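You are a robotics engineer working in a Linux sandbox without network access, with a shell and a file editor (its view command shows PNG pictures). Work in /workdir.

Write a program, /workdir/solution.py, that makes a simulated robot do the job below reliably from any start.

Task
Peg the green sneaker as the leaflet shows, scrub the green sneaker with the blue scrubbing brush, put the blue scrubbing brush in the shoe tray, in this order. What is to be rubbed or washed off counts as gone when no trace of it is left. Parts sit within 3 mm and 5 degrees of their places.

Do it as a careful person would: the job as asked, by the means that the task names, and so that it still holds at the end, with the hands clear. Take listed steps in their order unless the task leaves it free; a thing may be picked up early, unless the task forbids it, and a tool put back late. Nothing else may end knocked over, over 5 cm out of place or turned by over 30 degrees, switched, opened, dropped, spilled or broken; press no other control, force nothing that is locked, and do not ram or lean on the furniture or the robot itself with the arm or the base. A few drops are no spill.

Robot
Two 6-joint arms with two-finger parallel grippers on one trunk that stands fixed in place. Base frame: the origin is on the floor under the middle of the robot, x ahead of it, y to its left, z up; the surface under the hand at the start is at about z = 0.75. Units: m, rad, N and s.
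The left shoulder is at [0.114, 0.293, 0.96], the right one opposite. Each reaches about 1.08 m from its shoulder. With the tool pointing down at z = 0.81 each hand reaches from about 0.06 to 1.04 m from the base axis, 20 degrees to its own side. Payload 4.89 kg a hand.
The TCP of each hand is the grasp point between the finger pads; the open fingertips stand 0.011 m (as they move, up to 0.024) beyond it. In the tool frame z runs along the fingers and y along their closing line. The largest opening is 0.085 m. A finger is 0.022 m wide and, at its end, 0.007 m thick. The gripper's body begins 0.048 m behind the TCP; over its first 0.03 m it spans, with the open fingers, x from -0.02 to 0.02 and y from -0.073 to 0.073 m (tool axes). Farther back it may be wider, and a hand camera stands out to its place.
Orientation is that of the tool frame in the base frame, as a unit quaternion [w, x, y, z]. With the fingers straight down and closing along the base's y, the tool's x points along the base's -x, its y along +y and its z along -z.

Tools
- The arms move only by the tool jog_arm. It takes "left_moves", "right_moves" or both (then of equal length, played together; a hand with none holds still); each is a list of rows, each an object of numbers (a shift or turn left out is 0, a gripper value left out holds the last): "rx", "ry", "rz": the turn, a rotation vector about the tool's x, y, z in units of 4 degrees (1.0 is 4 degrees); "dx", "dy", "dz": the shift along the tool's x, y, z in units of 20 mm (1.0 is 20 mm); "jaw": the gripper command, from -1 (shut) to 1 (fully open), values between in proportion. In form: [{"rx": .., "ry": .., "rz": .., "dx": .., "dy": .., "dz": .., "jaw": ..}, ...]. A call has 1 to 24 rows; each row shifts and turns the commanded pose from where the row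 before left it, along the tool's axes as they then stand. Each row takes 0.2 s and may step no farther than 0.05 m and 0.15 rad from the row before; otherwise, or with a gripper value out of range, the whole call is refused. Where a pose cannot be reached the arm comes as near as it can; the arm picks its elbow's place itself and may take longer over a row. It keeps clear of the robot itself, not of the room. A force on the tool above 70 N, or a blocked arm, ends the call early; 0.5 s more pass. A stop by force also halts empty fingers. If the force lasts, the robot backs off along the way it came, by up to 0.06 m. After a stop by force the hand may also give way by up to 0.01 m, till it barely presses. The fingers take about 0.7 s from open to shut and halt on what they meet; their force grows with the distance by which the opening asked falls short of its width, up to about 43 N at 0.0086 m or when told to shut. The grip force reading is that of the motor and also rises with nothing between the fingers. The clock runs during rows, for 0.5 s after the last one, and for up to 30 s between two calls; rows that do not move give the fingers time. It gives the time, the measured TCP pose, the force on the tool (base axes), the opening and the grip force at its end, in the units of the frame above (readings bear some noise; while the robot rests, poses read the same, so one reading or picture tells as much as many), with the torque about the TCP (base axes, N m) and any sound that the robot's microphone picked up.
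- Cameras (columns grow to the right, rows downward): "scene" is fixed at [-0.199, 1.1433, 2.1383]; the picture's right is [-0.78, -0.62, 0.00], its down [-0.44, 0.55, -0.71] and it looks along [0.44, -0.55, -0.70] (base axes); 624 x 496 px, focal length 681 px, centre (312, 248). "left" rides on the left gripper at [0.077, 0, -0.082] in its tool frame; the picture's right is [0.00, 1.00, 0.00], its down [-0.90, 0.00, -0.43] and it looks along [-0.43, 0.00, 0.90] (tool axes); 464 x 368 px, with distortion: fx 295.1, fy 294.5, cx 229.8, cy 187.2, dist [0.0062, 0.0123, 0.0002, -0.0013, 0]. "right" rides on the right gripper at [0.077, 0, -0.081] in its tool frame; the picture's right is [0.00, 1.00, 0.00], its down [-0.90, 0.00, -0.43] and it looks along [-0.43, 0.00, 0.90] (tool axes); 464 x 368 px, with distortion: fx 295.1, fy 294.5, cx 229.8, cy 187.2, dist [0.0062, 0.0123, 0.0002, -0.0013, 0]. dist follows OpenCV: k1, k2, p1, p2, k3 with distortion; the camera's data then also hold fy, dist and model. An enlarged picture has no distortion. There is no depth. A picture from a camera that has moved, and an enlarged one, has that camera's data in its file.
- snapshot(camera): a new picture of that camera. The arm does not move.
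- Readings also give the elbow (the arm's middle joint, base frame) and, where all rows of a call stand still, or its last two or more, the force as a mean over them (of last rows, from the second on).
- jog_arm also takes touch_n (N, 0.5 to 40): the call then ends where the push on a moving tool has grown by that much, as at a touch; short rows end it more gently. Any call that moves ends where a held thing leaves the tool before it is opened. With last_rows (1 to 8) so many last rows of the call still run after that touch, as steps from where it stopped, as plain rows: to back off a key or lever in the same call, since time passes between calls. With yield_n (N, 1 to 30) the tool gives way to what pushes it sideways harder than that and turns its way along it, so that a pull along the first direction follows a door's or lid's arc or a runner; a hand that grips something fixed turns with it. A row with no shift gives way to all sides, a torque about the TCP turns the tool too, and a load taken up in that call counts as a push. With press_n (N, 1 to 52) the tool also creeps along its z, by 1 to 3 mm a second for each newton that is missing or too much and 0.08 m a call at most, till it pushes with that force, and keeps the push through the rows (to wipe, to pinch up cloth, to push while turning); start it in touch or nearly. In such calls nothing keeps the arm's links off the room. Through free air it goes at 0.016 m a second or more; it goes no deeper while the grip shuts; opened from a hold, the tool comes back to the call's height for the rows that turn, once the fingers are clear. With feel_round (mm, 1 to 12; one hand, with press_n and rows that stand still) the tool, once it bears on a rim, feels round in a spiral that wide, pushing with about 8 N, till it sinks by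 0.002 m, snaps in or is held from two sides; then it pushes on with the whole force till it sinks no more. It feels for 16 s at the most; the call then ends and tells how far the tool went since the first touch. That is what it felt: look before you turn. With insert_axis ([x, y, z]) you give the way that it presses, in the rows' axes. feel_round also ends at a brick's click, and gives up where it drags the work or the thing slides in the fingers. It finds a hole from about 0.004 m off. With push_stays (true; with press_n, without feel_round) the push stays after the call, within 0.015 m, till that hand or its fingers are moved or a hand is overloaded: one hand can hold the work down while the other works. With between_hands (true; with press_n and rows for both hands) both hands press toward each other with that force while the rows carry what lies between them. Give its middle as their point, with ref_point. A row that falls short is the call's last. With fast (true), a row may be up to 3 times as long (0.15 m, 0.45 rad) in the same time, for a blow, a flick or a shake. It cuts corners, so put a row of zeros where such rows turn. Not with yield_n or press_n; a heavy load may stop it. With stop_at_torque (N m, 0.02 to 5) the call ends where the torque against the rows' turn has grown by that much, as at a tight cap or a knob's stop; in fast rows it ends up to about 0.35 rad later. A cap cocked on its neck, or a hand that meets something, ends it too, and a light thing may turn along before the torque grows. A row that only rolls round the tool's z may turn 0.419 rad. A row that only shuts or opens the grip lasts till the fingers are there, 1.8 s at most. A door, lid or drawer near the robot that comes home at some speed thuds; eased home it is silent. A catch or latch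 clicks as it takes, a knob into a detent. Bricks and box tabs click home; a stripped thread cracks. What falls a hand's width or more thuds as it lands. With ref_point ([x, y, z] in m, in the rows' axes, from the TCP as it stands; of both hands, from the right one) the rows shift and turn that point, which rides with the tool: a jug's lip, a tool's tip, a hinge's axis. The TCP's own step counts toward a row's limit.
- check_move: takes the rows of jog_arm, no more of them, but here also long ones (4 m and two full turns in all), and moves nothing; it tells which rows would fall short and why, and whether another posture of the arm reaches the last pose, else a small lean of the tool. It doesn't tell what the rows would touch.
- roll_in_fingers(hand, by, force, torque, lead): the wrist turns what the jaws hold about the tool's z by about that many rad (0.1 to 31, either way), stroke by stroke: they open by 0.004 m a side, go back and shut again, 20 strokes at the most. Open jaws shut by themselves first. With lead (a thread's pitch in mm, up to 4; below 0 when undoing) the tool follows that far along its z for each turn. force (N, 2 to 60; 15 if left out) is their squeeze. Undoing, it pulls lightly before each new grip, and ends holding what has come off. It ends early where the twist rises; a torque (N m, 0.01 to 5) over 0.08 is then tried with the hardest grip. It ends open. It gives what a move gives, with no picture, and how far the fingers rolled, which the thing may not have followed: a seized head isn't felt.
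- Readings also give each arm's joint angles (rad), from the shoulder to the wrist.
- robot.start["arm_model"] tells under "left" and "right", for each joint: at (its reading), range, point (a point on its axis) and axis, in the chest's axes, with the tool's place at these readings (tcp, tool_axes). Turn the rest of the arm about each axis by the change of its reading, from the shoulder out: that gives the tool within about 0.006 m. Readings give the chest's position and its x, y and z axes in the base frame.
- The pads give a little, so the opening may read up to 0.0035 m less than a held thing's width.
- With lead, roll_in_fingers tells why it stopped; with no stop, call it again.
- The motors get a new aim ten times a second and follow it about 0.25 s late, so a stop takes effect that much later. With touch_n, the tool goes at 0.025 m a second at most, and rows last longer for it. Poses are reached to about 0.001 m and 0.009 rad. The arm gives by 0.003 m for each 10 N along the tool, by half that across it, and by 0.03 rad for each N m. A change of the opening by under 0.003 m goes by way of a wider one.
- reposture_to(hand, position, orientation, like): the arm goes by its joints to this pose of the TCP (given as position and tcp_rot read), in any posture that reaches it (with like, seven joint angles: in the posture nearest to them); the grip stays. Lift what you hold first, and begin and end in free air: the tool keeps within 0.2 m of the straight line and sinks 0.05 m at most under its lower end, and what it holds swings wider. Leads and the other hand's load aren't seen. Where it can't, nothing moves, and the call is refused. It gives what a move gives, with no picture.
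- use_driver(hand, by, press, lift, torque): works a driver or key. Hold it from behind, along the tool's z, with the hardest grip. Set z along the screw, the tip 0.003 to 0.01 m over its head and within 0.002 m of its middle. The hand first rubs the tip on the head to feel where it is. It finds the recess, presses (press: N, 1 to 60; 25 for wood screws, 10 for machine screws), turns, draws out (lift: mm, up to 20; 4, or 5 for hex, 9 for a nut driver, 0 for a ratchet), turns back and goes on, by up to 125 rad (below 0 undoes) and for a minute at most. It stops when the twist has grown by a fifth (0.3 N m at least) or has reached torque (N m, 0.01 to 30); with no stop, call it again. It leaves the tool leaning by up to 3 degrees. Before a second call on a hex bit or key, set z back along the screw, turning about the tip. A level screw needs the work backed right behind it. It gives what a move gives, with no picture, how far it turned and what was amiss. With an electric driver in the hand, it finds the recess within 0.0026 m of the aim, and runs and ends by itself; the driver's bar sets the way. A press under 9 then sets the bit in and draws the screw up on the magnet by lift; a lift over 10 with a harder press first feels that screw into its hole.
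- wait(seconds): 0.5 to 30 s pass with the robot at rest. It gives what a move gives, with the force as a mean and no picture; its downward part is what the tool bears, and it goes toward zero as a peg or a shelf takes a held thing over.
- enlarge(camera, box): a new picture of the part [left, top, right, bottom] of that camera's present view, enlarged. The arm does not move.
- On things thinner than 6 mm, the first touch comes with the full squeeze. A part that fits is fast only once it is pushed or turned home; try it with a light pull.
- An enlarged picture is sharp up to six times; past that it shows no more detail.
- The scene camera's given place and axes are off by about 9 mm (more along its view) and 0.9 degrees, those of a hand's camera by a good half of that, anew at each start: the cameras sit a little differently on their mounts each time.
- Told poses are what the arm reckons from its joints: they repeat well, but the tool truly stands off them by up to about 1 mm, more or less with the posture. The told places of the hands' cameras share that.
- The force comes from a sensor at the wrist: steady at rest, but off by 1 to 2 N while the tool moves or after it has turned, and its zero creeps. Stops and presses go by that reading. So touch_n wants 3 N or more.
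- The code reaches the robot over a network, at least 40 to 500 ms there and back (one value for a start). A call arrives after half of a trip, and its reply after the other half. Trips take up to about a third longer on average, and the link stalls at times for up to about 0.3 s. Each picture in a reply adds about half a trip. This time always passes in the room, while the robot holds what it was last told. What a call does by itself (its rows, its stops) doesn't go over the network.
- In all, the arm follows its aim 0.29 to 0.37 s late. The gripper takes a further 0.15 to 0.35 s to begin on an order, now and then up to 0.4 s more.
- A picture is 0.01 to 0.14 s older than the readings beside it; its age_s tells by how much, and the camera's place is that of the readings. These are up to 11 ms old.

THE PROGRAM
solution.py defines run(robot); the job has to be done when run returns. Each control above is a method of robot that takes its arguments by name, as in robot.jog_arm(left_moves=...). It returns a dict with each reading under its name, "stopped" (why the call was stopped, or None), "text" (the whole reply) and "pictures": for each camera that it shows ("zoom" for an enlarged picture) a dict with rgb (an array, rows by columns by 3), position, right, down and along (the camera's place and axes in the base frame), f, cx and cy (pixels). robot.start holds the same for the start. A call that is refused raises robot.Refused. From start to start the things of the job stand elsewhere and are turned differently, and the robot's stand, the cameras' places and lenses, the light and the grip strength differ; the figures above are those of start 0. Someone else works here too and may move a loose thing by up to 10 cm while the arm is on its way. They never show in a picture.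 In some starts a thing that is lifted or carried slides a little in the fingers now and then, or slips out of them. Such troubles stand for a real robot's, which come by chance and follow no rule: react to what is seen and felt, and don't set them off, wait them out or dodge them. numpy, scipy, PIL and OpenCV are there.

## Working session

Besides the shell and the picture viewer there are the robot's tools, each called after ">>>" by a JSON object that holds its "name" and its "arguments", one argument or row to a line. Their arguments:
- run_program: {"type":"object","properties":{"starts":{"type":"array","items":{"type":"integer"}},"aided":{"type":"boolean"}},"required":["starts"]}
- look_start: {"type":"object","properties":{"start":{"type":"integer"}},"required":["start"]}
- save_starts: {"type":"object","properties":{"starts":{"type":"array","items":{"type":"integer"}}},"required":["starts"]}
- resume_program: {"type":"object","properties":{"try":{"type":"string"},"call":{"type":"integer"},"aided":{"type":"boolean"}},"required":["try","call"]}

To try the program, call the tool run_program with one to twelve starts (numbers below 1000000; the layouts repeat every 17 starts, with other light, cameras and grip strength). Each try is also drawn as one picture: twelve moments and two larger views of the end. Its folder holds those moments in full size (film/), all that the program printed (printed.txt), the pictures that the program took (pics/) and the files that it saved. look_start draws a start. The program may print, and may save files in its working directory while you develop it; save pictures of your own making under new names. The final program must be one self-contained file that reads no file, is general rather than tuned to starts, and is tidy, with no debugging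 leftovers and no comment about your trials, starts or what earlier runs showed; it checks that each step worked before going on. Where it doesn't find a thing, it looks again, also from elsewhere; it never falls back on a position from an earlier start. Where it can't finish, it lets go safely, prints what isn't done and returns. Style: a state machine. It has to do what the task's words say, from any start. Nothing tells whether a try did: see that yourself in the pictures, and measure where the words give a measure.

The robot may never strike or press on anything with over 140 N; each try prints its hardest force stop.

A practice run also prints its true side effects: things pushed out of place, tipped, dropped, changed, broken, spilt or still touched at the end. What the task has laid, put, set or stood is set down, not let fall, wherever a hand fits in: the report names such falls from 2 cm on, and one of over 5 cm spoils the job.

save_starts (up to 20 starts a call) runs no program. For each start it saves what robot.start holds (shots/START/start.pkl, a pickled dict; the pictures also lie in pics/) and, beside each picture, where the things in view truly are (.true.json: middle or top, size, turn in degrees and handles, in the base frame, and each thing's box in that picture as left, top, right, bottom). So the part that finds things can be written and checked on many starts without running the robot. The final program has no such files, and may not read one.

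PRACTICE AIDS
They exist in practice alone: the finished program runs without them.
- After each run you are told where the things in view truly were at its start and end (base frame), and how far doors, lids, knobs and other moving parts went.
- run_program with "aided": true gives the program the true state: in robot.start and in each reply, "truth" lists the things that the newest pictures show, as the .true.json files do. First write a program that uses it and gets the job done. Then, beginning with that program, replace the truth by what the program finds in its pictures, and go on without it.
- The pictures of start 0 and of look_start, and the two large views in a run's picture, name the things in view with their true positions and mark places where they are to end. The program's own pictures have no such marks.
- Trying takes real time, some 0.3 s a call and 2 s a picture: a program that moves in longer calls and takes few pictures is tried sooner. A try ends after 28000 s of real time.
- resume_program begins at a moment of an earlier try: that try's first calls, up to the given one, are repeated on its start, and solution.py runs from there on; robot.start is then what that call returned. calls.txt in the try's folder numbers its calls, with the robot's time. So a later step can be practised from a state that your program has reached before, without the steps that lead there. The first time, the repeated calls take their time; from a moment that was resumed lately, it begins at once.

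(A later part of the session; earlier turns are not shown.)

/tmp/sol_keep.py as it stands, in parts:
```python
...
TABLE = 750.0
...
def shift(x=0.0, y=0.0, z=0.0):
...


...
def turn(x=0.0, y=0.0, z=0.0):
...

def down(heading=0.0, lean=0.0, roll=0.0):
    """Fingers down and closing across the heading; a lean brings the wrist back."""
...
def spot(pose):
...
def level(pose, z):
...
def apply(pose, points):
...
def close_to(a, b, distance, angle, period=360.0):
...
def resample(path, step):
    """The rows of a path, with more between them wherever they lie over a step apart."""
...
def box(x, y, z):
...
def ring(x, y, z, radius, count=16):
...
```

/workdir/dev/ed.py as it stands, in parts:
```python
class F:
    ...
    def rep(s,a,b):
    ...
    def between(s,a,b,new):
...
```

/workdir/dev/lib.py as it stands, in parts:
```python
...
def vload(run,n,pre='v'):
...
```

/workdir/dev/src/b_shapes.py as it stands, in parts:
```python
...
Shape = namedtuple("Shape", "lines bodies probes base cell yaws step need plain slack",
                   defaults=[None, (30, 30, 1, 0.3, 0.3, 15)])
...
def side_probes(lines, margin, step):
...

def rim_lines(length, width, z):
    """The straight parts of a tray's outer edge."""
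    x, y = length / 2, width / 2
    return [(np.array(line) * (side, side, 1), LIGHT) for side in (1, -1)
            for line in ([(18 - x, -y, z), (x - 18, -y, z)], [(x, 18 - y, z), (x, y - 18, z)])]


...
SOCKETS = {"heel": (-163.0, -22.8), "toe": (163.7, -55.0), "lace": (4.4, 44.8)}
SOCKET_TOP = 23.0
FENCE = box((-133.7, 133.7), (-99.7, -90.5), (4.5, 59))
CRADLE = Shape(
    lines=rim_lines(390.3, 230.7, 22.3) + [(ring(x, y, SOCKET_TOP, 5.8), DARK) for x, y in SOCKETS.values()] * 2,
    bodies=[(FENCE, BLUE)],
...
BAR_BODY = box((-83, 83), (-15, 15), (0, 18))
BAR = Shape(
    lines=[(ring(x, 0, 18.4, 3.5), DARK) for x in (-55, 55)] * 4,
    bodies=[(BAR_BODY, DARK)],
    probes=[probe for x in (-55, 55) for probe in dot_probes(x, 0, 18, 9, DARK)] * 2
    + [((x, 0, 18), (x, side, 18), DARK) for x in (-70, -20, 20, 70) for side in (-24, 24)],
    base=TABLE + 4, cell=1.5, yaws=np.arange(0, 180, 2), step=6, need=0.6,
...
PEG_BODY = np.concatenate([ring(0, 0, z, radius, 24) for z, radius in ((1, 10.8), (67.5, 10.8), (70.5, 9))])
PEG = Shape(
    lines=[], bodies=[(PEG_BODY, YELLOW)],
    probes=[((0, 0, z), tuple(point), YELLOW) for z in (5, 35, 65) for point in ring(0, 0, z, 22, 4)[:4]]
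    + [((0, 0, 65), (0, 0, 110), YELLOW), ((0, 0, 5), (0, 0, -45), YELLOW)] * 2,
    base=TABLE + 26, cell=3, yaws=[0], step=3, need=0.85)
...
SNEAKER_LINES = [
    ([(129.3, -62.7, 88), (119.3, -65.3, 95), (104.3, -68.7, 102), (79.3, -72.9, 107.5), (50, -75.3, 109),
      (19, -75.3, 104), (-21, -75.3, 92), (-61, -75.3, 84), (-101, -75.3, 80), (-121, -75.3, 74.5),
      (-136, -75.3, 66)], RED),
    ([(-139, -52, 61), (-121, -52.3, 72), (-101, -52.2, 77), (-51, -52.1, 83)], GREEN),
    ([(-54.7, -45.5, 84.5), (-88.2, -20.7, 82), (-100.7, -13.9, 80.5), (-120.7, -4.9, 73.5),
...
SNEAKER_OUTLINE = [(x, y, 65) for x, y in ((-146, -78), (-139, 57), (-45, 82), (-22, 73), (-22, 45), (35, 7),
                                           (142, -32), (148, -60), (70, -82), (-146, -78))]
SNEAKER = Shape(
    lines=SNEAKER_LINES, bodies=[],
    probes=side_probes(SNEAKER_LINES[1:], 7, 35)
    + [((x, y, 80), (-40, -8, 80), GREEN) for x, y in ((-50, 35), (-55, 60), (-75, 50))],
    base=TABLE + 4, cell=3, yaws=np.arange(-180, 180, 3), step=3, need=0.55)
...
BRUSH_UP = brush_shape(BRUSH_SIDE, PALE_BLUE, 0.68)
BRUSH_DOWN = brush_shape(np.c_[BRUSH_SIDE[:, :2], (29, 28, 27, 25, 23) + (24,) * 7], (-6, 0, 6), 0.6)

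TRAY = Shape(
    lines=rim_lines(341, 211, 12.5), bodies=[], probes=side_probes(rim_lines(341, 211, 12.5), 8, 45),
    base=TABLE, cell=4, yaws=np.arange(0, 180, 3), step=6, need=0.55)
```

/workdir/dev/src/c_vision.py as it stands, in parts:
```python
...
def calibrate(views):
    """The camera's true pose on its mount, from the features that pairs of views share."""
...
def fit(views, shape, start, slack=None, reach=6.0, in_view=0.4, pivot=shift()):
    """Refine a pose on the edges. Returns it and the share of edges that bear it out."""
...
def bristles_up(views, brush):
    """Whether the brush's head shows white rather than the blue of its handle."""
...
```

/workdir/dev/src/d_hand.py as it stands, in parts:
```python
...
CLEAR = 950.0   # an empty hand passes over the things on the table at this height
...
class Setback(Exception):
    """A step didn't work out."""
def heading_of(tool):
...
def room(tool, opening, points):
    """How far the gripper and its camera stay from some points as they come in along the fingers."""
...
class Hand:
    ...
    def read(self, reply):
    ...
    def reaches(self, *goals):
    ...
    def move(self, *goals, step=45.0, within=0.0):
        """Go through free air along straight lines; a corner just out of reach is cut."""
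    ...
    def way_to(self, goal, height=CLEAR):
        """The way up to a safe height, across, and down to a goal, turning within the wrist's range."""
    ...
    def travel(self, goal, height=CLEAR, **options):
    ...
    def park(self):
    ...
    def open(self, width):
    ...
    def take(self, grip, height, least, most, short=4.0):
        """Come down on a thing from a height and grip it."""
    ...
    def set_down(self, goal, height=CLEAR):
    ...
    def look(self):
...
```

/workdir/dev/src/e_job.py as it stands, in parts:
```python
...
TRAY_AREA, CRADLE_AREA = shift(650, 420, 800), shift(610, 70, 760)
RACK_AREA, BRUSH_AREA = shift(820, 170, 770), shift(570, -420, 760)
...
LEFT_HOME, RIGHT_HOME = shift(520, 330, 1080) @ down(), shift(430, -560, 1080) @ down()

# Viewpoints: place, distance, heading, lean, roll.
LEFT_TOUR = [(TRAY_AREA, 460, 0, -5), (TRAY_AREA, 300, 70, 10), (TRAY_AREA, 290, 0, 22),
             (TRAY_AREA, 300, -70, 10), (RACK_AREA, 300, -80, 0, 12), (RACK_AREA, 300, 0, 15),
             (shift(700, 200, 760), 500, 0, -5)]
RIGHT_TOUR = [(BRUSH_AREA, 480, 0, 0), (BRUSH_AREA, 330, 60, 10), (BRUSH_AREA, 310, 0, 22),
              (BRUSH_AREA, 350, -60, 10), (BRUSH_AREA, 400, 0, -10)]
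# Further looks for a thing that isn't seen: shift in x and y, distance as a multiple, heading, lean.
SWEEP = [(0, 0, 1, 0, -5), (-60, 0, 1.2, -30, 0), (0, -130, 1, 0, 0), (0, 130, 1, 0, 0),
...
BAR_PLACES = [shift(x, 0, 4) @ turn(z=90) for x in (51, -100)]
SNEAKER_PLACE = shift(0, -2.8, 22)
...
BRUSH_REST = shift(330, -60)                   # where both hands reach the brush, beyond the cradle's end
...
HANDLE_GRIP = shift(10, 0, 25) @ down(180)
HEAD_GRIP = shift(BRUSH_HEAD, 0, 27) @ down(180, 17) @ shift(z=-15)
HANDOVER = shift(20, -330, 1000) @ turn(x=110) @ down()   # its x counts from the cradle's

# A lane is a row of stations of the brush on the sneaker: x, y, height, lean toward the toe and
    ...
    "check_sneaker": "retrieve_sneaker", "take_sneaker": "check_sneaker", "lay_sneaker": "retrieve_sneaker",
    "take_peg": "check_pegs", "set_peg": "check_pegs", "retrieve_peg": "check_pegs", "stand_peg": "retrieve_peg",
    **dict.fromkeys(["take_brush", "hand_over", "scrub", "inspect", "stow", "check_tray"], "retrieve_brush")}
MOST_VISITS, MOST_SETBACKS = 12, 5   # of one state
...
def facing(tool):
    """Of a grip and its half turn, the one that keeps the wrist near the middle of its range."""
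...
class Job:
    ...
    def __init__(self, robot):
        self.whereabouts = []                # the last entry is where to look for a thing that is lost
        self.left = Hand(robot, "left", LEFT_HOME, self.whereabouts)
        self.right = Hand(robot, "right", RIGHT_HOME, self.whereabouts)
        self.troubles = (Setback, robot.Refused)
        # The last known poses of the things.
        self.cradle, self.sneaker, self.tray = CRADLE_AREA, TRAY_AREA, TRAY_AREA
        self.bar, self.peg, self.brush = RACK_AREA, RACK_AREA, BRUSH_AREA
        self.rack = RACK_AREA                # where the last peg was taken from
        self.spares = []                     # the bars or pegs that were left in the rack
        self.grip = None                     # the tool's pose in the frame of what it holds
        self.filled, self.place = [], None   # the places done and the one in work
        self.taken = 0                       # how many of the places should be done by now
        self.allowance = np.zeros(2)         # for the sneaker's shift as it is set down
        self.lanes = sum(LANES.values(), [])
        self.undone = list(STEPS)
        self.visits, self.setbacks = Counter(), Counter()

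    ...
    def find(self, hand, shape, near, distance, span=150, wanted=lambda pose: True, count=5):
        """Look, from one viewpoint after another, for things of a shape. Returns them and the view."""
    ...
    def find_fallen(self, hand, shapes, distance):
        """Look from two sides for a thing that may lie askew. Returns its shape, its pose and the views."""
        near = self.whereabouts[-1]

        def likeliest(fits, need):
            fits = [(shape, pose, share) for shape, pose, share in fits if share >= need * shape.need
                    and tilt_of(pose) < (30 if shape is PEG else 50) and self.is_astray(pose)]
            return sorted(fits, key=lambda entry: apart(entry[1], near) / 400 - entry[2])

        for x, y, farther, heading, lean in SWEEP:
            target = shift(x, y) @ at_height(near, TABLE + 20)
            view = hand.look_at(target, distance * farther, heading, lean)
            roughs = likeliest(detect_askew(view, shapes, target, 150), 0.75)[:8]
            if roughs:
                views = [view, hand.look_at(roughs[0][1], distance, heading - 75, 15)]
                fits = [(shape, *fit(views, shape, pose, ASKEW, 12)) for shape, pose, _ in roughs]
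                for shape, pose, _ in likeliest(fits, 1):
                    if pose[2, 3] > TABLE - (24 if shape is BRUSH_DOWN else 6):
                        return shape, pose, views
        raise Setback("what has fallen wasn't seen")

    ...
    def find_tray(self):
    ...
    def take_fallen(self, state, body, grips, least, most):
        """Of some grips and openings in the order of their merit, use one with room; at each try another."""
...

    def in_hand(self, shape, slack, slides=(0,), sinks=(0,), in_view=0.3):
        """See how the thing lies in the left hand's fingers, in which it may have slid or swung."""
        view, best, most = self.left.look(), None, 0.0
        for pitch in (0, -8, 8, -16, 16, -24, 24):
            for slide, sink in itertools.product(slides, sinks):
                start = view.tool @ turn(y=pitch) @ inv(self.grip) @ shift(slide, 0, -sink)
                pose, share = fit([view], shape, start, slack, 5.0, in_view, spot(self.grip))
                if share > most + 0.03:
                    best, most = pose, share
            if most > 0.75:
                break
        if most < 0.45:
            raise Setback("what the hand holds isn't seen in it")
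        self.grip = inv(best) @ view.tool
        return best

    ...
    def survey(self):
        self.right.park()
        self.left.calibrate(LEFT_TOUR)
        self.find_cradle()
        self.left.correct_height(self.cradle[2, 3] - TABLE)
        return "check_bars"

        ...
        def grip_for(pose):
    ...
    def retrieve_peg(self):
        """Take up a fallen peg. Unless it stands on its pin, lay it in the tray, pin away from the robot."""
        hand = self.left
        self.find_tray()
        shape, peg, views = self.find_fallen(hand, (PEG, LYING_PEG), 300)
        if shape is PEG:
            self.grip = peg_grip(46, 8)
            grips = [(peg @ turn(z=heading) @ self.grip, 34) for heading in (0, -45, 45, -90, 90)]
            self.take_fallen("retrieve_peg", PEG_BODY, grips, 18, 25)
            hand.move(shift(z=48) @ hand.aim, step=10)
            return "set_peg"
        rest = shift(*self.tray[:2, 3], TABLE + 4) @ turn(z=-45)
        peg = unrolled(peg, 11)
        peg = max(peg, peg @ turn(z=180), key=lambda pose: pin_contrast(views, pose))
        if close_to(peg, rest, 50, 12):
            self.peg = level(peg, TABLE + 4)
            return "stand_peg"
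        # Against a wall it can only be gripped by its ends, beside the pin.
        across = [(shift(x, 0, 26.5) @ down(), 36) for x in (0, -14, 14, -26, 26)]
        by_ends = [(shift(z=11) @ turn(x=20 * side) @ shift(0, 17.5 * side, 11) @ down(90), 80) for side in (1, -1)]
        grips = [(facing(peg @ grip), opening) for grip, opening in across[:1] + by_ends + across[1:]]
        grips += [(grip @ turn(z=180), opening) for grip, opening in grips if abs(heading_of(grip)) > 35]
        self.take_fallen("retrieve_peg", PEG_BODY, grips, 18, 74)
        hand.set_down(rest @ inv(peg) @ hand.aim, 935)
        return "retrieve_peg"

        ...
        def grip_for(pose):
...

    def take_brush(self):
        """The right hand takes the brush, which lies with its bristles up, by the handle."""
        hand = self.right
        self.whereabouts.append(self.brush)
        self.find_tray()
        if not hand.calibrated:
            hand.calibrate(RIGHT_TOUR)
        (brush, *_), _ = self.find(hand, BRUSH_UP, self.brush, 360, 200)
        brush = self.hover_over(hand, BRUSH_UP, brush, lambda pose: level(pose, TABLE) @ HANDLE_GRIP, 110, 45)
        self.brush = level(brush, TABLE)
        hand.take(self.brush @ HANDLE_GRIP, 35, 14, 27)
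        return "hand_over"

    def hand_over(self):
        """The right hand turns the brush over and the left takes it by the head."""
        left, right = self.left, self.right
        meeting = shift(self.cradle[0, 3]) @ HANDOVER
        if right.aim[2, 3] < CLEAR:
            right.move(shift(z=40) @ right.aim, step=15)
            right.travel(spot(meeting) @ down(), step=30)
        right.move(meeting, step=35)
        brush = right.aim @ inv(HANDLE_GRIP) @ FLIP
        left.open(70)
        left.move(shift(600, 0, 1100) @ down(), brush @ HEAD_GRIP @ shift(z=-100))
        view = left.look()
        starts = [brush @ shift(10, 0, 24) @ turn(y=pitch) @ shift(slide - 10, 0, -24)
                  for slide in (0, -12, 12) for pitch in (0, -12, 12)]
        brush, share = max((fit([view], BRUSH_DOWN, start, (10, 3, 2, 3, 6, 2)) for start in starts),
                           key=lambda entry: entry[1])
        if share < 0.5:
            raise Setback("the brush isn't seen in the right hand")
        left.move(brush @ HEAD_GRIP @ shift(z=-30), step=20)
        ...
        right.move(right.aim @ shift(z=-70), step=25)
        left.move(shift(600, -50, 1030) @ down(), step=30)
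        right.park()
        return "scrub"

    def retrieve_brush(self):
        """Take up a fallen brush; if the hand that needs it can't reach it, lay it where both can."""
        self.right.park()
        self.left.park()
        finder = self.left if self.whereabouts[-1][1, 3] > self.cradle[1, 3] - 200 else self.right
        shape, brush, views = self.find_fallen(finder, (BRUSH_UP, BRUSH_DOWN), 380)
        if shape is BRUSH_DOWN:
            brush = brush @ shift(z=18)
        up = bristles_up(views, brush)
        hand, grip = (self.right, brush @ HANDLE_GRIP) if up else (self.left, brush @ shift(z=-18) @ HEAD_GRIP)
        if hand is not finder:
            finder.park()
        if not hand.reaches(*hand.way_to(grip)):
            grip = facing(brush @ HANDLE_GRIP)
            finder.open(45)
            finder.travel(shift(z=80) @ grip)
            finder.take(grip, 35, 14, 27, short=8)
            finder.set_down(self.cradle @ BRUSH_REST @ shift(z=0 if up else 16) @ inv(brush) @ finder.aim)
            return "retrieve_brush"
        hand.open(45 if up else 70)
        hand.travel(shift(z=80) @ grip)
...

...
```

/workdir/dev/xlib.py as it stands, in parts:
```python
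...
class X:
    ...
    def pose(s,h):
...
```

```bash
cd /workdir/dev; ./py <<E
r='045_start105'
ims=[]
for n in (147,149,162,207):
    v=vload(r,n); ims.append(cv2.resize(v.rgb,None,fx=1.6,fy=1.6,interpolation=cv2.INTER_CUBIC))
im=np.vstack([np.hstack(ims[:2]),np.hstack(ims[2:])]); cv2.imwrite('/tmp/m.png',im[...,::-1])
E
W=190 ./lg 045_start105 164 216 | grep -v "fit\|askew" | grep "touch_n\|SETB\|0.15\|0.88" | cut -c1-170
```

```text
 165 270.7 jog l 1 -0.15294117647058825 [774. 352.6 982.4] F [-0.8,-0.4,-0.5] M [0.04,-0.1,0.04] gap 0.036 0.1 
 168 276.4 jog l 13 {'touch_n': 5} [787. 311.6 795.1] F [0.2,-0.4,1.2] M [0.05,0.09,0.0] gap 0.036 0.2 row 12 (left touch 
 168 276.4 SETBACK the left hand met something on its way down
 180 292.3 jog l 1 -0.15294117647058825 [773. 353.1 980.7] F [0.5,0.0,-0.1] M [0.02,0.08,-0.03] gap 0.036 0.0 
 183 298.1 jog l 12 {'touch_n': 5} [787.8 311.3 795. ] F [-1.1,-0.4,0.7] M [0.01,-0.08,-0.01] gap 0.036 0.1 row 12 (left touch 
 183 298.1 SETBACK the left hand met something on its way down
 195 315.8 jog l 1 -0.15294117647058825 [773.7 355.4 963.6] F [0.1,-0.1,-0.4] M [0.03,-0.02,-0.01] gap 0.036 0.0 
 198 321.7 jog l 12 {'touch_n': 5} [782.1 323.3 795.1] F [0.4,-0.1,0.9] M [-0.02,0.15,-0.02] gap 0.036 0.4 row 11 (left touch 
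 198 321.7 SETBACK the left hand met something on its way down
 210 339.0 jog l 1 -0.15294117647058825 [775.8 355.1 966.1] F [-0.1,-0.3,-0.1] M [0.05,0.02,0.0] gap 0.036 0.0 
 213 344.5 jog l 12 {'touch_n': 5} [788.3 313.1 795.7] F [-0.4,0.1,1.1] M [-0.03,-0.01,0.04] gap 0.036 0.4 row 11 (left touch 
 213 344.5 SETBACK the left hand met something on its way down
```

View /tmp/m.png

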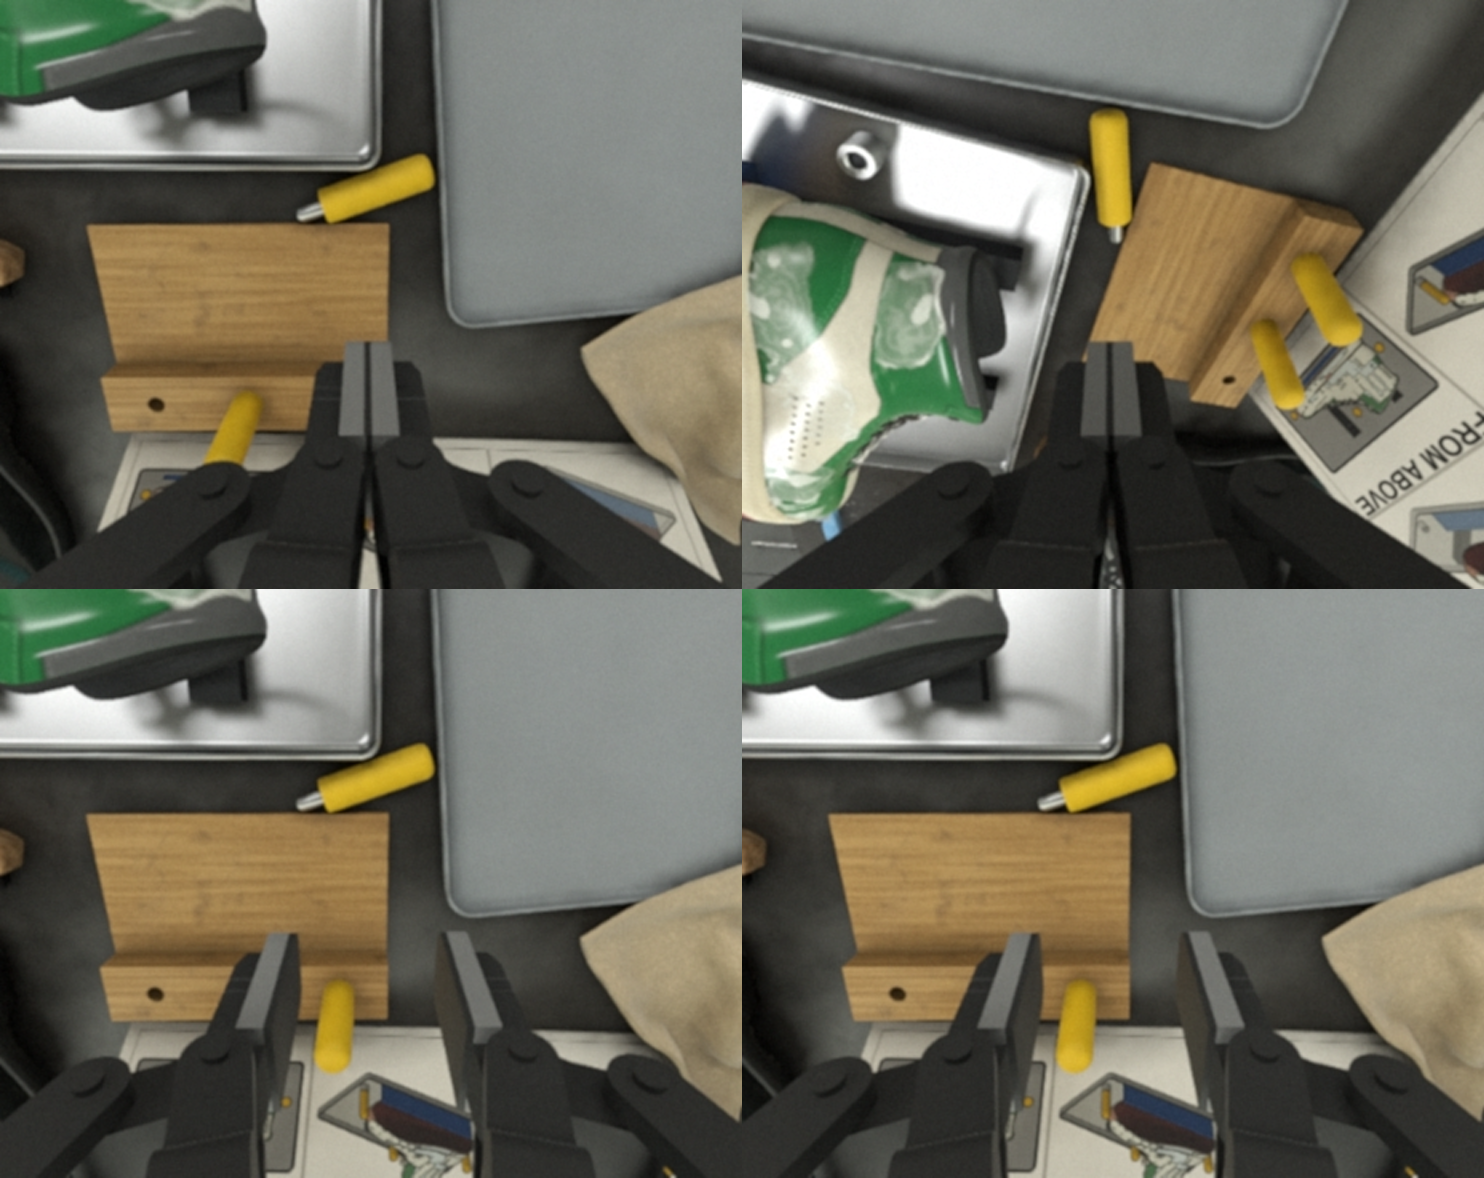

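```bash
cd /workdir/dev; cat ed.py; sed -n 266,280p src/e_job.py; grep -n "find_fallen\|take_fallen\|calibrated\|RIGHT_TOUR" src/*.py
```

```text
class F:
    def __init__(s,name): import glob; s.p=glob.glob('/workdir/dev/src/%s_*.py'%name)[0]; s.s=open(s.p).read()
    def rep(s,a,b):
        assert s.s.count(a)==1,(a,s.s.count(a)); s.s=s.s.replace(a,b); open(s.p,'w').write(s.s); return s
    def between(s,a,b,new):
        i=s.s.index(a); j=s.s.index(b,i); s.s=s.s[:i]+new+s.s[j:]; open(s.p,'w').write(s.s); return s

    def retrieve_bar(self):
        """Lay a fallen bar on the cradle's floor, unless it is back in the rack; tip it if it is on its edge."""
        hand, rest = self.left, self.cradle @ BAR_REST
        shape, bar, _ = self.find_fallen(hand, (BAR, BAR_ON_EDGE), 330)
        if shape is BAR and bar[2, 3] < TABLE + 7 and (inv(self.cradle) @ bar)[1, 3] > 140:
            self.bar, self.taken = bar, len(self.filled)
            return "take_bar"
        bar = facing(unrolled(bar, 9 if shape is BAR else 15) @ down()) @ inv(down())
        grips = [(bar @ shift(x) @ BAR_GRIP, 46) for x in (0, -22, 22, -44, 44)]
        self.take_fallen("retrieve_bar", BAR_BODY, grips, 15, 37)
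        self.grip, on_edge = inv(bar) @ hand.aim, hand.gap < 24
        hand.set_down(rest @ self.grip, 860)
        if on_edge:
            hand.open(44)
src/d_hand.py:50:        self.calibrated = False
src/d_hand.py:185:        self.calibrated = True
src/e_job.py:13:RIGHT_TOUR = [(BRUSH_AREA, 480, 0, 0), (BRUSH_AREA, 330, 60, 10), (BRUSH_AREA, 310, 0, 22),
src/e_job.py:109:    def find_fallen(self, hand, shapes, distance):
src/e_job.py:155:    def take_fallen(self, state, body, grips, least, most):
src/e_job.py:270:        shape, bar, _ = self.find_fallen(hand, (BAR, BAR_ON_EDGE), 330)
src/e_job.py:276:        self.take_fallen("retrieve_bar", BAR_BODY, grips, 15, 37)
src/e_job.py:306:        _, self.sneaker, _ = self.find_fallen(self.left, (SNEAKER,), 400)
src/e_job.py:399:        shape, peg, views = self.find_fallen(hand, (PEG, LYING_PEG), 300)
src/e_job.py:403:            self.take_fallen("retrieve_peg", PEG_BODY, grips, 18, 25)
src/e_job.py:417:        self.take_fallen("retrieve_peg", PEG_BODY, grips, 18, 74)
src/e_job.py:449:        if not hand.calibrated:
src/e_job.py:450:            hand.calibrate(RIGHT_TOUR)
src/e_job.py:491:        shape, brush, views = self.find_fallen(finder, (BRUSH_UP, BRUSH_DOWN), 380)
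```

```bash
cd /workdir/dev; cat > /tmp/e1.py <<'E'
exec(open('/workdir/dev/ed.py').read())
e=F('e')
e.between('RIGHT_TOUR = [','# Further looks','')
e.rep('LEFT_TOUR = [(TRAY_AREA, 460, 0, -5), (TRAY_AREA, 300, 70, 10), (TRAY_AREA, 290, 0, 22),\n             (TRAY_AREA, 300, -70, 10), (RACK_AREA, 300, -80, 0, 12), (RACK_AREA, 300, 0, 15),\n             (shift(700, 200, 760), 500, 0, -5)]',
      'TOUR = [(TRAY_AREA, 460, 0, -5), (TRAY_AREA, 300, 70, 10), (TRAY_AREA, 290, 0, 22), (TRAY_AREA, 300, -70, 10),\n        (RACK_AREA, 300, -80, 0, 12), (RACK_AREA, 300, 0, 15), (shift(700, 200, 760), 500, 0, -5)]')
e.rep('# Viewpoints: place, distance, heading, lean, roll.','# The viewpoints from which the left camera is calibrated: place, distance, heading, lean, roll.')
e.rep('calibrate(LEFT_TOUR)','calibrate(TOUR)')
e.rep("HANDOVER = shift(20, -330, 1000) @ turn(x=110) @ down()   # its x counts from the cradle's\n","HANDOVER = shift(530, -330, 1070) @ turn(x=110) @ down()   # the right tool's pose in the base frame\n")
e.rep('''    "take_peg": "check_pegs", "set_peg": "check_pegs", "retrieve_peg": "check_pegs", "stand_peg": "retrieve_peg",
    **dict.fromkeys(["take_brush", "hand_over", "scrub", "inspect", "stow", "check_tray"], "retrieve_brush")}''',
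'''    "take_peg": "check_pegs", "set_peg": "check_pegs", "retrieve_peg": "check_pegs", "stand_peg": "retrieve_peg",
    **dict.fromkeys(["hand_over", "scrub", "inspect", "stow", "check_tray"], "retrieve_brush")}''')
e.rep('''        self.spares = []                     # the bars or pegs that were left in the rack
''','''        self.spares = []                     # the bars or pegs that were left in the rack
        self.missed = []                     # where the fingers went for a fallen thing in vain
''')
e.rep('def find_fallen(self, hand, shapes, distance):','def find_fallen(self, shapes, distance):')
e.rep('''        near = self.whereabouts[-1]

''','''        hand, near = self.left, self.whereabouts[-1]

''')
e.rep('self.find_fallen(hand, (BAR,','self.find_fallen((BAR,').rep('self.find_fallen(self.left, (SNEAKER','self.find_fallen((SNEAKER').rep('self.find_fallen(hand, (PEG,','self.find_fallen((PEG,')
e.between('    def take_fallen(','    def in_hand(','''    def take_fallen(self, body, grips, least, most):
        """Of some grips and openings in the order of their merit, use the first that has room."""
        hand = self.left
        pins = np.concatenate([apply(place, box((-55, 55), (0,), (12,))) for place in BAR_PLACES])
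        lines = [rectangle(*CRADLE_RIM), FENCE[[3, 7]], *pins[:, None]]
        lines += [ring(x, y, SOCKET_TOP, 11) for x, y in SOCKETS.values()]
        lines += [apply(pose, body) for pose in self.filled + [inv(self.cradle) @ spare for spare in self.spares]]
        if self.tray is not TRAY_AREA:
            lines += [apply(inv(self.cradle) @ self.tray, rectangle(*TRAY_RIM))]
        if close_to(self.sneaker, self.cradle, 60, 20):
            lines += [apply(SNEAKER_PLACE, line) for line in [SNEAKER_OUTLINE, *(line for line, _ in SNEAKER_LINES)]]
        points = np.concatenate([apply(self.cradle, resample(line, 5)) for line in lines] + self.missed)
        grip, opening = max(grips, key=lambda entry: min(room(*entry, points), 2.5))
        self.missed.append(apply(grip, box((0,), (-opening / 2, opening / 2), (18,))))
        hand.open(opening)
        hand.travel(shift(z=60) @ grip)
        hand.take(grip, 60, least, most, short=7)
        self.missed = []

    def hover_over(self, hand, shape, pose, grip_for, height, opening, doubt=6):
        """Bring the open hand over a thing and see it there once more. Returns its pose."""
        hand.open(opening)
        hand.travel(shift(z=height) @ grip_for(pose))
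        seen, share = fit([hand.look()], shape, pose, reach=doubt)
        if share < shape.need or not close_to(seen, pose, doubt + 2, 10):
            raise Setback("the thing is no longer where it was seen")
        return seen

''')
e.rep('self.take_fallen("retrieve_bar", BAR_BODY','self.take_fallen(BAR_BODY').rep('self.take_fallen("retrieve_peg", PEG_BODY, grips, 18, 25)','self.take_fallen(PEG_BODY, grips, 18, 25)').rep('self.take_fallen("retrieve_peg", PEG_BODY, grips, 18, 74)','self.take_fallen(PEG_BODY, grips, 18, 74)')
e.between('        # Against a wall it can only','        self.take_fallen(PEG_BODY, grips, 18, 74)','''        # Against a wall it can only be gripped by its ends, beside the pin.
        across = [(shift(x, 0, 26.5) @ down(), opening) for opening in (36, 30) for x in (0, -14, 14, -27, 27)]
        by_ends = [(shift(z=11) @ turn(x=20 * side) @ shift(0, 17.5 * side, 11) @ down(90), 80) for side in (1, -1)]
        grips = [(facing(peg @ grip), opening) for grip, opening in across + by_ends]
        grips += [(grip @ turn(z=180), opening) for grip, opening in grips if abs(heading_of(grip)) > 35]
''')
e.between('    def take_brush(self):','        brush = right.aim @ inv(HANDLE_GRIP)','''    def take_brush(self):
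        """The right hand takes the brush, which lies with its bristles up, by the handle."""
        hand = self.right
        self.whereabouts.append(self.brush)
        if self.setbacks["take_brush"] >= 2:
            return "retrieve_brush"
        self.find_tray()
        (brush, *_), _ = self.find(hand, BRUSH_UP, self.brush, 430, 200)
        brush = self.hover_over(hand, BRUSH_UP, brush, lambda pose: level(pose, TABLE) @ HANDLE_GRIP, 110, 52, 16)
        self.brush = level(brush, TABLE)
        hand.take(self.brush @ HANDLE_GRIP, 35, 14, 27)
        return "hand_over"

    def hand_over(self):
        """The right hand turns the brush over and the left takes it by the head."""
        left, right = self.left, self.right
        if right.aim[2, 3] < CLEAR:
            right.move(shift(z=40) @ right.aim, step=15)
            right.travel(spot(HANDOVER) @ down(), step=30)
        right.move(HANDOVER, step=35)
''')
e.rep('''        left.move(shift(600, -50, 1030) @ down(), step=30)
        right.park()
''','''        left.move(shift(600, -50, 1050) @ down(), step=30)
        right.move(spot(right.aim) @ down(), RIGHT_HOME, within=np.inf)
''')
e.between('    def retrieve_brush(self):','        hand.open(45 if up else 70)','''    def retrieve_brush(self):
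        """Take up a fallen brush; if the hand that needs it can't reach it, the other lays it where both can."""
        self.right.park()
        shape, brush, views = self.find_fallen((BRUSH_UP, BRUSH_DOWN), 380)
        if shape is BRUSH_DOWN:
            brush = brush @ shift(z=18)
        up = bristles_up(views, brush)
        hand, other = (self.right, self.left) if up else (self.left, self.right)
        grip = brush @ HANDLE_GRIP if up else brush @ shift(z=-18) @ HEAD_GRIP
        self.left.park()
        if not hand.reaches(*hand.way_to(grip)):
            grip = facing(brush @ HANDLE_GRIP)
            other.open(45)
            other.travel(shift(z=80) @ grip)
            other.take(grip, 35, 14, 27, short=8)
            other.set_down(self.cradle @ BRUSH_REST @ shift(z=0 if up else 16) @ inv(brush) @ other.aim)
            return "retrieve_brush"
''')
d=F('d'); d.rep('        self.calibrated = False\n','').rep('        self.calibrated = True\n','')
b=F('b')
b.rep('''def rim_lines(length, width, z):''','''def rectangle(length, width, z):
    return box((-length / 2, length / 2), (-width / 2, width / 2), (z,))[[0, 1, 3, 2, 0]]


def rim_lines(length, width, z):''')
b.rep('''FENCE = box(''','''CRADLE_RIM = (390.3, 230.7, 22.3)
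FENCE = box(''').rep('lines=rim_lines(390.3, 230.7, 22.3) +','lines=rim_lines(*CRADLE_RIM) +')
b.rep('''TRAY = Shape(
    lines=rim_lines(341, 211, 12.5), bodies=[], probes=side_probes(rim_lines(341, 211, 12.5), 8, 45),''','''TRAY_RIM = (341, 211, 12.5)
TRAY = Shape(
    lines=rim_lines(*TRAY_RIM), bodies=[], probes=side_probes(rim_lines(*TRAY_RIM), 8, 45),''')
E
python /tmp/e1.py && python chk.py | head; python build.py resume=045_start105:143 "defaults={'missed':[]}" | tail -1
```

```text
unused local step in resample
unused local tint in dot_probes
unused local z in rim_lines
unused local x in rim_lines
unused local y in rim_lines
unused local height in brush_shape
unused local seen in find_edges
unused local pose in errors
unused local peg in pin_contrast
unused local pin in pin_contrast
1439 lines
```

>>> {"name": "resume_program", "arguments": {
  "try": "045_start105",
  "call": 143
}}

```text
start 105: the program ran to its end; ended at 665 s after 235 calls; force stops 0; side effects: none; picture: runs/046_start105/film.png
truly, at the start (base frame, m): scrubbing cradle middle [0.66, 0.119, 0.779], turned -90.0 degrees; rest bar middle [0.831, 0.22, 0.763], turned 0.0 degrees; rest bar middle [0.885, 0.22, 0.763], turned 0.0 degrees; holding peg middle [0.937, 0.285, 0.802], turned -90.0 degrees; holding peg middle [0.937, 0.22, 0.802], turned -90.0 degrees; holding peg middle [0.937, 0.155, 0.802], turned -90.0 degrees; green sneaker middle [0.708, 0.464, 0.804], turned 2.0 degrees; blue scrubbing brush middle [0.565, -0.318, 0.765], turned 89.0 degrees; worn stud middle [0.643, 0.813, 0.91], turned -90.0 degrees; new stud middle [0.628, 0.623, 0.776], turned -90.0 degrees; new stud middle [0.628, 0.677, 0.776], turned -90.0 degrees; worn stud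 middle [0.693, 0.813, 0.91], turned -90.0 degrees; right red sneaker middle [0.785, -0.247, 0.801], turned -41.0 degrees; new stud middle [0.682, 0.623, 0.776], turned -90.0 degrees; black-bristled shoe brush middle [0.831, 0.019, 0.768], turned -108.0 degrees; stud block middle [0.655, 0.65, 0.759], turned -90.0 degrees
truly, at the end (base frame, m): scrubbing cradle middle [0.66, 0.119, 0.779], turned -90.0 degrees; rest bar middle [0.659, 0.068, 0.763], turned 89.0 degrees; rest bar middle [0.66, 0.218, 0.763], turned 90.0 degrees; holding peg middle [0.705, 0.115, 0.801], turned 31.0 degrees; holding peg middle [0.604, -0.045, 0.8], turned 4.0 degrees; holding peg middle [0.638, 0.282, 0.8], turned 79.0 degrees; green sneaker middle [0.658, 0.119, 0.822], turned -91.0 degrees; blue scrubbing brush middle [0.711, 0.449, 0.767], turned -174.0 degrees; shoe tray top [0.706, 0.449, 0.754], turned -85.0 degrees; new stud middle [0.628, 0.623, 0.776], turned -90.0 degrees; new stud middle [0.628, 0.677, 0.776], turned -90.0 degrees; right red sneaker middle [0.785, -0.247, 0.801], turned -41.0 degrees; new stud middle [0.682, 0.623, 0.776], turned -90.0 degrees; black-bristled shoe brush middle [0.831, 0.019, 0.768], turned -108.0 degrees; stud block middle [0.655, 0.65, 0.759], turned -90.0 degrees; brass wire brush middle [0.822, -0.151, 0.76], turned -83.0 degrees
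truly, parts that move: soap pump slides from 0 (shut) to 10 (open) mm: -0 at the start, -0 to -0 on the way, -0 at the end; white cleaner spray button slides from 0 (shut) to 4 (open) mm: -0 at the start, -0 to -0 on the way, -0 at the end
The job is done.
```

```bash
cd /workdir/dev; ./st 046_start105 | cut -c1-400; grep -c leant ../runs/046_start105/log.txt; grep "SETBACK\|REACH\|SUDS" ../runs/046_start105/log.txt | cut -c1-200; n=$(grep "STATE take_brush" ../runs/046_start105/log.txt | head -1 | awk '{print $1}'); W=170 ./lg 046_start105 $n $((n+28))
```

```text
143:retrieve_peg 158:retrieve_peg 164:stand_peg 182:take_peg 195:set_peg 206:check_pegs 208:take_peg 220:set_peg 231:check_pegs 233:take_peg 245:set_peg 257:check_pegs 259:take_brush 269:hand_over 282:scrub 350:inspect 362:stow 370:check_tray 372:check_sneaker 374:check_pegs t=664.6
0
 183  312.1    REACH 0.0, 0.091, 1.227, 1.562, 0.126] | left_elbow: [0.4461, 0.3612, 1.1271] | left hand out of reach, approached as far as the arm can: row 10 (row 10: joint 3 at its end (1 is at the
 184  313.2    REACH 9, 0.0, 0.021, 1.185, 1.566, 0.127] | left_elbow: [0.451, 0.359, 1.114] | left hand out of reach, approached as far as the arm can: row 1 (row 1: joint 3 at its end (1 is at the s
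 185  314.1    REACH 9, 0.0, 0.019, 1.182, 1.567, 0.127] | left_elbow: [0.451, 0.359, 1.114] | left hand out of reach, approached as far as the arm can: row 1 (row 1: joint 3 at its end (1 is at the s
 209  348.6    REACH , 0.0, 0.019, 1.143, 1.559, 0.127] | left_elbow: [0.45, 0.3601, 1.1179] | left hand out of reach, approached as far as the arm can: row 7 (row 7: joint 3 at its end (1 is at the s
 210  349.5    REACH , 0.0, 0.019, 1.145, 1.559, 0.127] | left_elbow: [0.45, 0.3601, 1.1179] | left hand out of reach, approached as far as the arm can: row 1 (row 1: joint 3 at its end (1 is at the s
 234  385.7    REACH 8, 0.0, 0.044, 1.154, 1.564, 0.127] | left_elbow: [0.448, 0.359, 1.122] | left hand out of reach, approached as far as the arm can: row 7 (row 7: joint 3 at its end (1 is at the s
 235  386.6    REACH 0.0, 0.019, 1.145, 1.562, 0.126] | left_elbow: [0.4499, 0.3589, 1.1181] | left hand out of reach, approached as far as the arm can: row 1 (row 1: joint 3 at its end (1 is at the s
 362  637.5      SUDS {'forefoot': 0.51, 'side': 0.182, 'heel': 0.421, 'groove': 0.596, 'collar': 0.241} (657.4 119.2 771.8 | yaw -90.6 tilt 0.1) in cradle [-0.2 -3.4 21.5 -0.4  0.2 -0.3]
 259 438.7 fit CRADLE (661.0 118.9 750.3 | yaw -90.4 tilt 0.4) q 0.57 d [ 0.2 0.6 0.3 0.4 -0.2 -0.1]
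 259 438.7 fit PEG (707.1 114.6 772.8 | yaw -90.4 tilt 0.4) q 0.53 d [-0.4 1.5 -0.8 -0.1 0.5 -0. ]
 259 438.7 fit PEG (604.5 -44.8 775.4 | yaw -90.4 tilt 0.5) q 0.70 d [ 0.4 -0.3 2. -0.1 -0.2 -0. ]
 259 438.7 fit PEG (640.8 283.0 773.2 | yaw -90.4 tilt 0.4) q 0.76 d [-0.9 1.7 0.5 -0. -0. 0. ]
 259 438.7 STATE take_brush
 260 441.5 jog l 8 [ 715.1 449.5 1068.1] F [-2.4,1.0,1.0] M [-0.01,-0.46,0.16] gap 0.0305 0.1 
 261 441.5 fit TRAY (705.6 449.0 749.9 | yaw 5.4 tilt 0.1) q 0.81 d [ 0.1 -0.3 -0.1 -0. -0.1 -0. ]
 261 441.5 fit TRAY (705.6 449.0 750.0 | yaw 5.4 tilt 0.1) q 0.81 d [ 8. -1.5 -0. -0. -0.1 -3.6]
 261 441.5 fit TRAY (743.2 452.6 750.0 | yaw 5.4 tilt 0.1) q 0.65 d [ 1.6 -0.9 0. -0. -0.1 -3.6]
 262 444.4 jog r 5 [ 575.3 -420.3 1097.1] F [-0.3,0.1,0.0] M [-0.02,-0.04,0.0] gap 0.0852 0.0 
 263 444.4 fit BRUSH_UP (561.0 -319.5 750.4 | yaw 89.2 tilt 0.0) q 0.88 d [-1.5 -0. 0.4 -0. -0. -0.8]
 263 444.4 fit BRUSH_UP (562.3 -242.3 750.1 | yaw -91.3 tilt 0.0) q 0.59 d [-6.8 1. 0.1 0. -0. 1.7]
 264 447.3 jog r 1 0.22352941176470598 [ 575.1 -419.4 1096.8] F [-0.1,0.0,0.1] M [-0.01,-0.02,0.0] gap 0.0523 0.1 
 265 450.8 jog r 14 [ 560.9 -309.4 884.7] F [-1.3,-1.8,4.8] M [0.31,-0.15,0.03] gap 0.0523 0.1 
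 266 450.8 fit BRUSH_UP (564.8 -316.8 750.0 | yaw 89.0 tilt 0.0) q 0.79 d [ 2.8 -3.8 -0.4 0. 0. -0.2]
 267 452.7 jog r 5 [ 564.9 -306.6 809.5] F [-2.1,-2.9,3.9] M [0.48,-0.26,0.01] gap 0.0523 0.0 
 268 454.8 jog r 7 {'touch_n': 5} [ 565.2 -306.7 774.6] F [-0.2,0.3,1.1] M [-0.03,-0.04,0.0] gap 0.0523 0.1 
 269 456.4 jog r 1 -1.0 [ 565.2 -306.8 774.7] F [0.3,0.5,0.7] M [-0.08,0.08,-0.01] gap 0.0221 41.7 
 269 456.4 STATE hand_over
 270 457.7 jog r 3 [ 564.5 -306.5 814.4] F [0.6,0.2,-0.4] M [0.0,0.09,-0.02] gap 0.0221 42.0 
 271 462.6 jog r 21 [ 529.8 -329.8 1070.5] F [1.8,2.4,-4.6] M [-0.38,0.23,-0.03] gap 0.0221 41.6 
 272 466.8 jog r 17 [ 530.4 -330. 1069.8] F [-3.5,3.2,4.4] M [-0.61,0.17,-0.47] gap 0.0221 41.3 
 273 468.3 jog l 1 0.6470588235294117 [ 715.7 449.5 1068. ] F [-1.9,1.1,0.0] M [0.0,-0.35,0.16] gap 0.0703 0.0 
 274 473.9 jog l 20 [ 585.6 -206.5 1113.9] F [-0.5,0.2,-0.7] M [0.03,-0.13,0.23] gap 0.0703 0.0 
 275 473.9 fit BRUSH_DOWN (543.0 -335.3 1069.1 | yaw -180.0 tilt 69.3) q 0.87 d [-2.9 1. -0.2 -0.8 -0.3 0.7]
 275 473.9 fit BRUSH_DOWN (544.1 -337.4 1068.4 | yaw -179.3 tilt 69.5) q 0.88 d [-9.2 1.1 1. -0.4 12.4 0.7]
 275 473.9 fit BRUSH_DOWN (545.1 -333.2 1069.9 | yaw -170.6 tilt 69.8) q 0.52 d [-0.1 1.1 -0.7 -0.5 -2.3 0.7]
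 275 473.9 fit BRUSH_DOWN (543.2 -335.5 1069.0 | yaw -180.0 tilt 69.3) q 0.89 d [ 8.9 1. -0.5 -0.7 -0.3 0.7]
 275 473.9 fit BRUSH_DOWN (544.4 -337.8 1068.3 | yaw -179.2 tilt 69.6) q 0.87 d [ 2.5 1.1 0.7 -0.3 12.5 0.8]
 275 473.9 fit BRUSH_DOWN (550.7 -331.9 1070.4 | yaw -166.4 tilt 70.1) q 0.45 d [ 6.1 1.1 -0.4 -0.5 2. 1. ]
 275 473.9 fit BRUSH_DOWN (542.8 -335.1 1069.1 | yaw -180.0 tilt 69.1) q 0.87 d [-14.6 0.9 -0.1 -0.9 -0.3 0.7]
 275 473.9 fit BRUSH_DOWN (543.6 -337.9 1068.2 | yaw 174.1 tilt 69.6) q 0.62 d [-20.7 1.1 0.4 -0.6 5.7 0.2]
 275 473.9 fit BRUSH_DOWN (542.0 -334.0 1069.3 | yaw 179.9 tilt 68.6) q 0.85 d [ -8.9 0.8 -0.9 -1.5 -12.4 0.6]
 276 475.7 jog l 4 [ 609.1 -269.6 1092.5] F [-0.8,0.2,-0.6] M [0.03,-0.14,0.29] gap 0.0703 0.1 
 277 477.8 jog l 7 {'touch_n': 4} [ 617.6 -296.8 1081.6] F [0.4,0.4,-0.2] M [-0.07,0.01,-0.07] gap 0.0703 0.1 
 278 479.8 jog l 1 -1.0 [ 617.6 -296.7 1081.8] F [0.6,-0.8,0.5] M [0.55,-0.15,-0.07] gap 0.0468 41.8 
 279 481.3 jog r 1 0.17647058823529416 [ 529.7 -329.7 1070. ] F [-4.3,4.1,4.1] M [-0.44,0.18,-0.59] gap 0.0497 0.0 
 280 482.6 jog r 3 [ 529. -395.3 1046.8] F [-3.3,3.9,4.2] M [-0.46,0.14,-0.44] gap 0.0497 0.1 
 281 486.6 jog l 12 [ 601. -50.7 1048.8] F [-0.8,0.9,1.2] M [-0.08,-0.17,-0.04] gap 0.0468 41.5 
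 282 491.1 jog r 19 [ 429.2 -560.2 1079.9] F [1.7,3.2,-4.4] M [-0.52,0.2,-0.02] gap 0.0497 0.0 
 282 491.1 STATE scrub
 283 492.8 jog l 5 [ 681. 117. 1056.3] F [-0.4,0.9,0.9] M [-0.1,-0.1,-0.02] gap 0.0468 41.1 
 284 492.8 fit SNEAKER (658.1 118.8 771.9 | yaw -90.7 tilt 0.1) q 0.74 d [-1. 0.1 -0.1 -0.1 -0. 0.4]
 284 492.8 fit SNEAKER (658.1 118.8 771.9 | yaw -90.7 tilt 0.1) q 0.74 d [-1. 0.1 -0.1 -0.1 -0. -0.7]
 285 495.1 jog l 6 [613.9 161.4 930.2] F [-1.1,1.5,0.5] M [-0.14,-0.17,-0.08] gap 0.0468 40.7 
 286 495.1 in_hand BRUSH_DOWN (544.4 153.8 882.1 | yaw 179.0 tilt 13.6) q 0.91 of 10 slid [-5.2 -1.4 -7.4 0.2 6.1 -1.4]
 287 496.8 jog l 2 [612.3 159.2 914.4] F [-1.1,1.2,0.8] M [-0.09,-0.15,-0.07] gap 0.0468 41.2 
```

```bash
cd /workdir/dev; python build.py drops=set_peg:1:0:16,set_peg:3:0:16,hand_over:1:0:26 seed=2 | tail -1
```

```text
1439 lines
```

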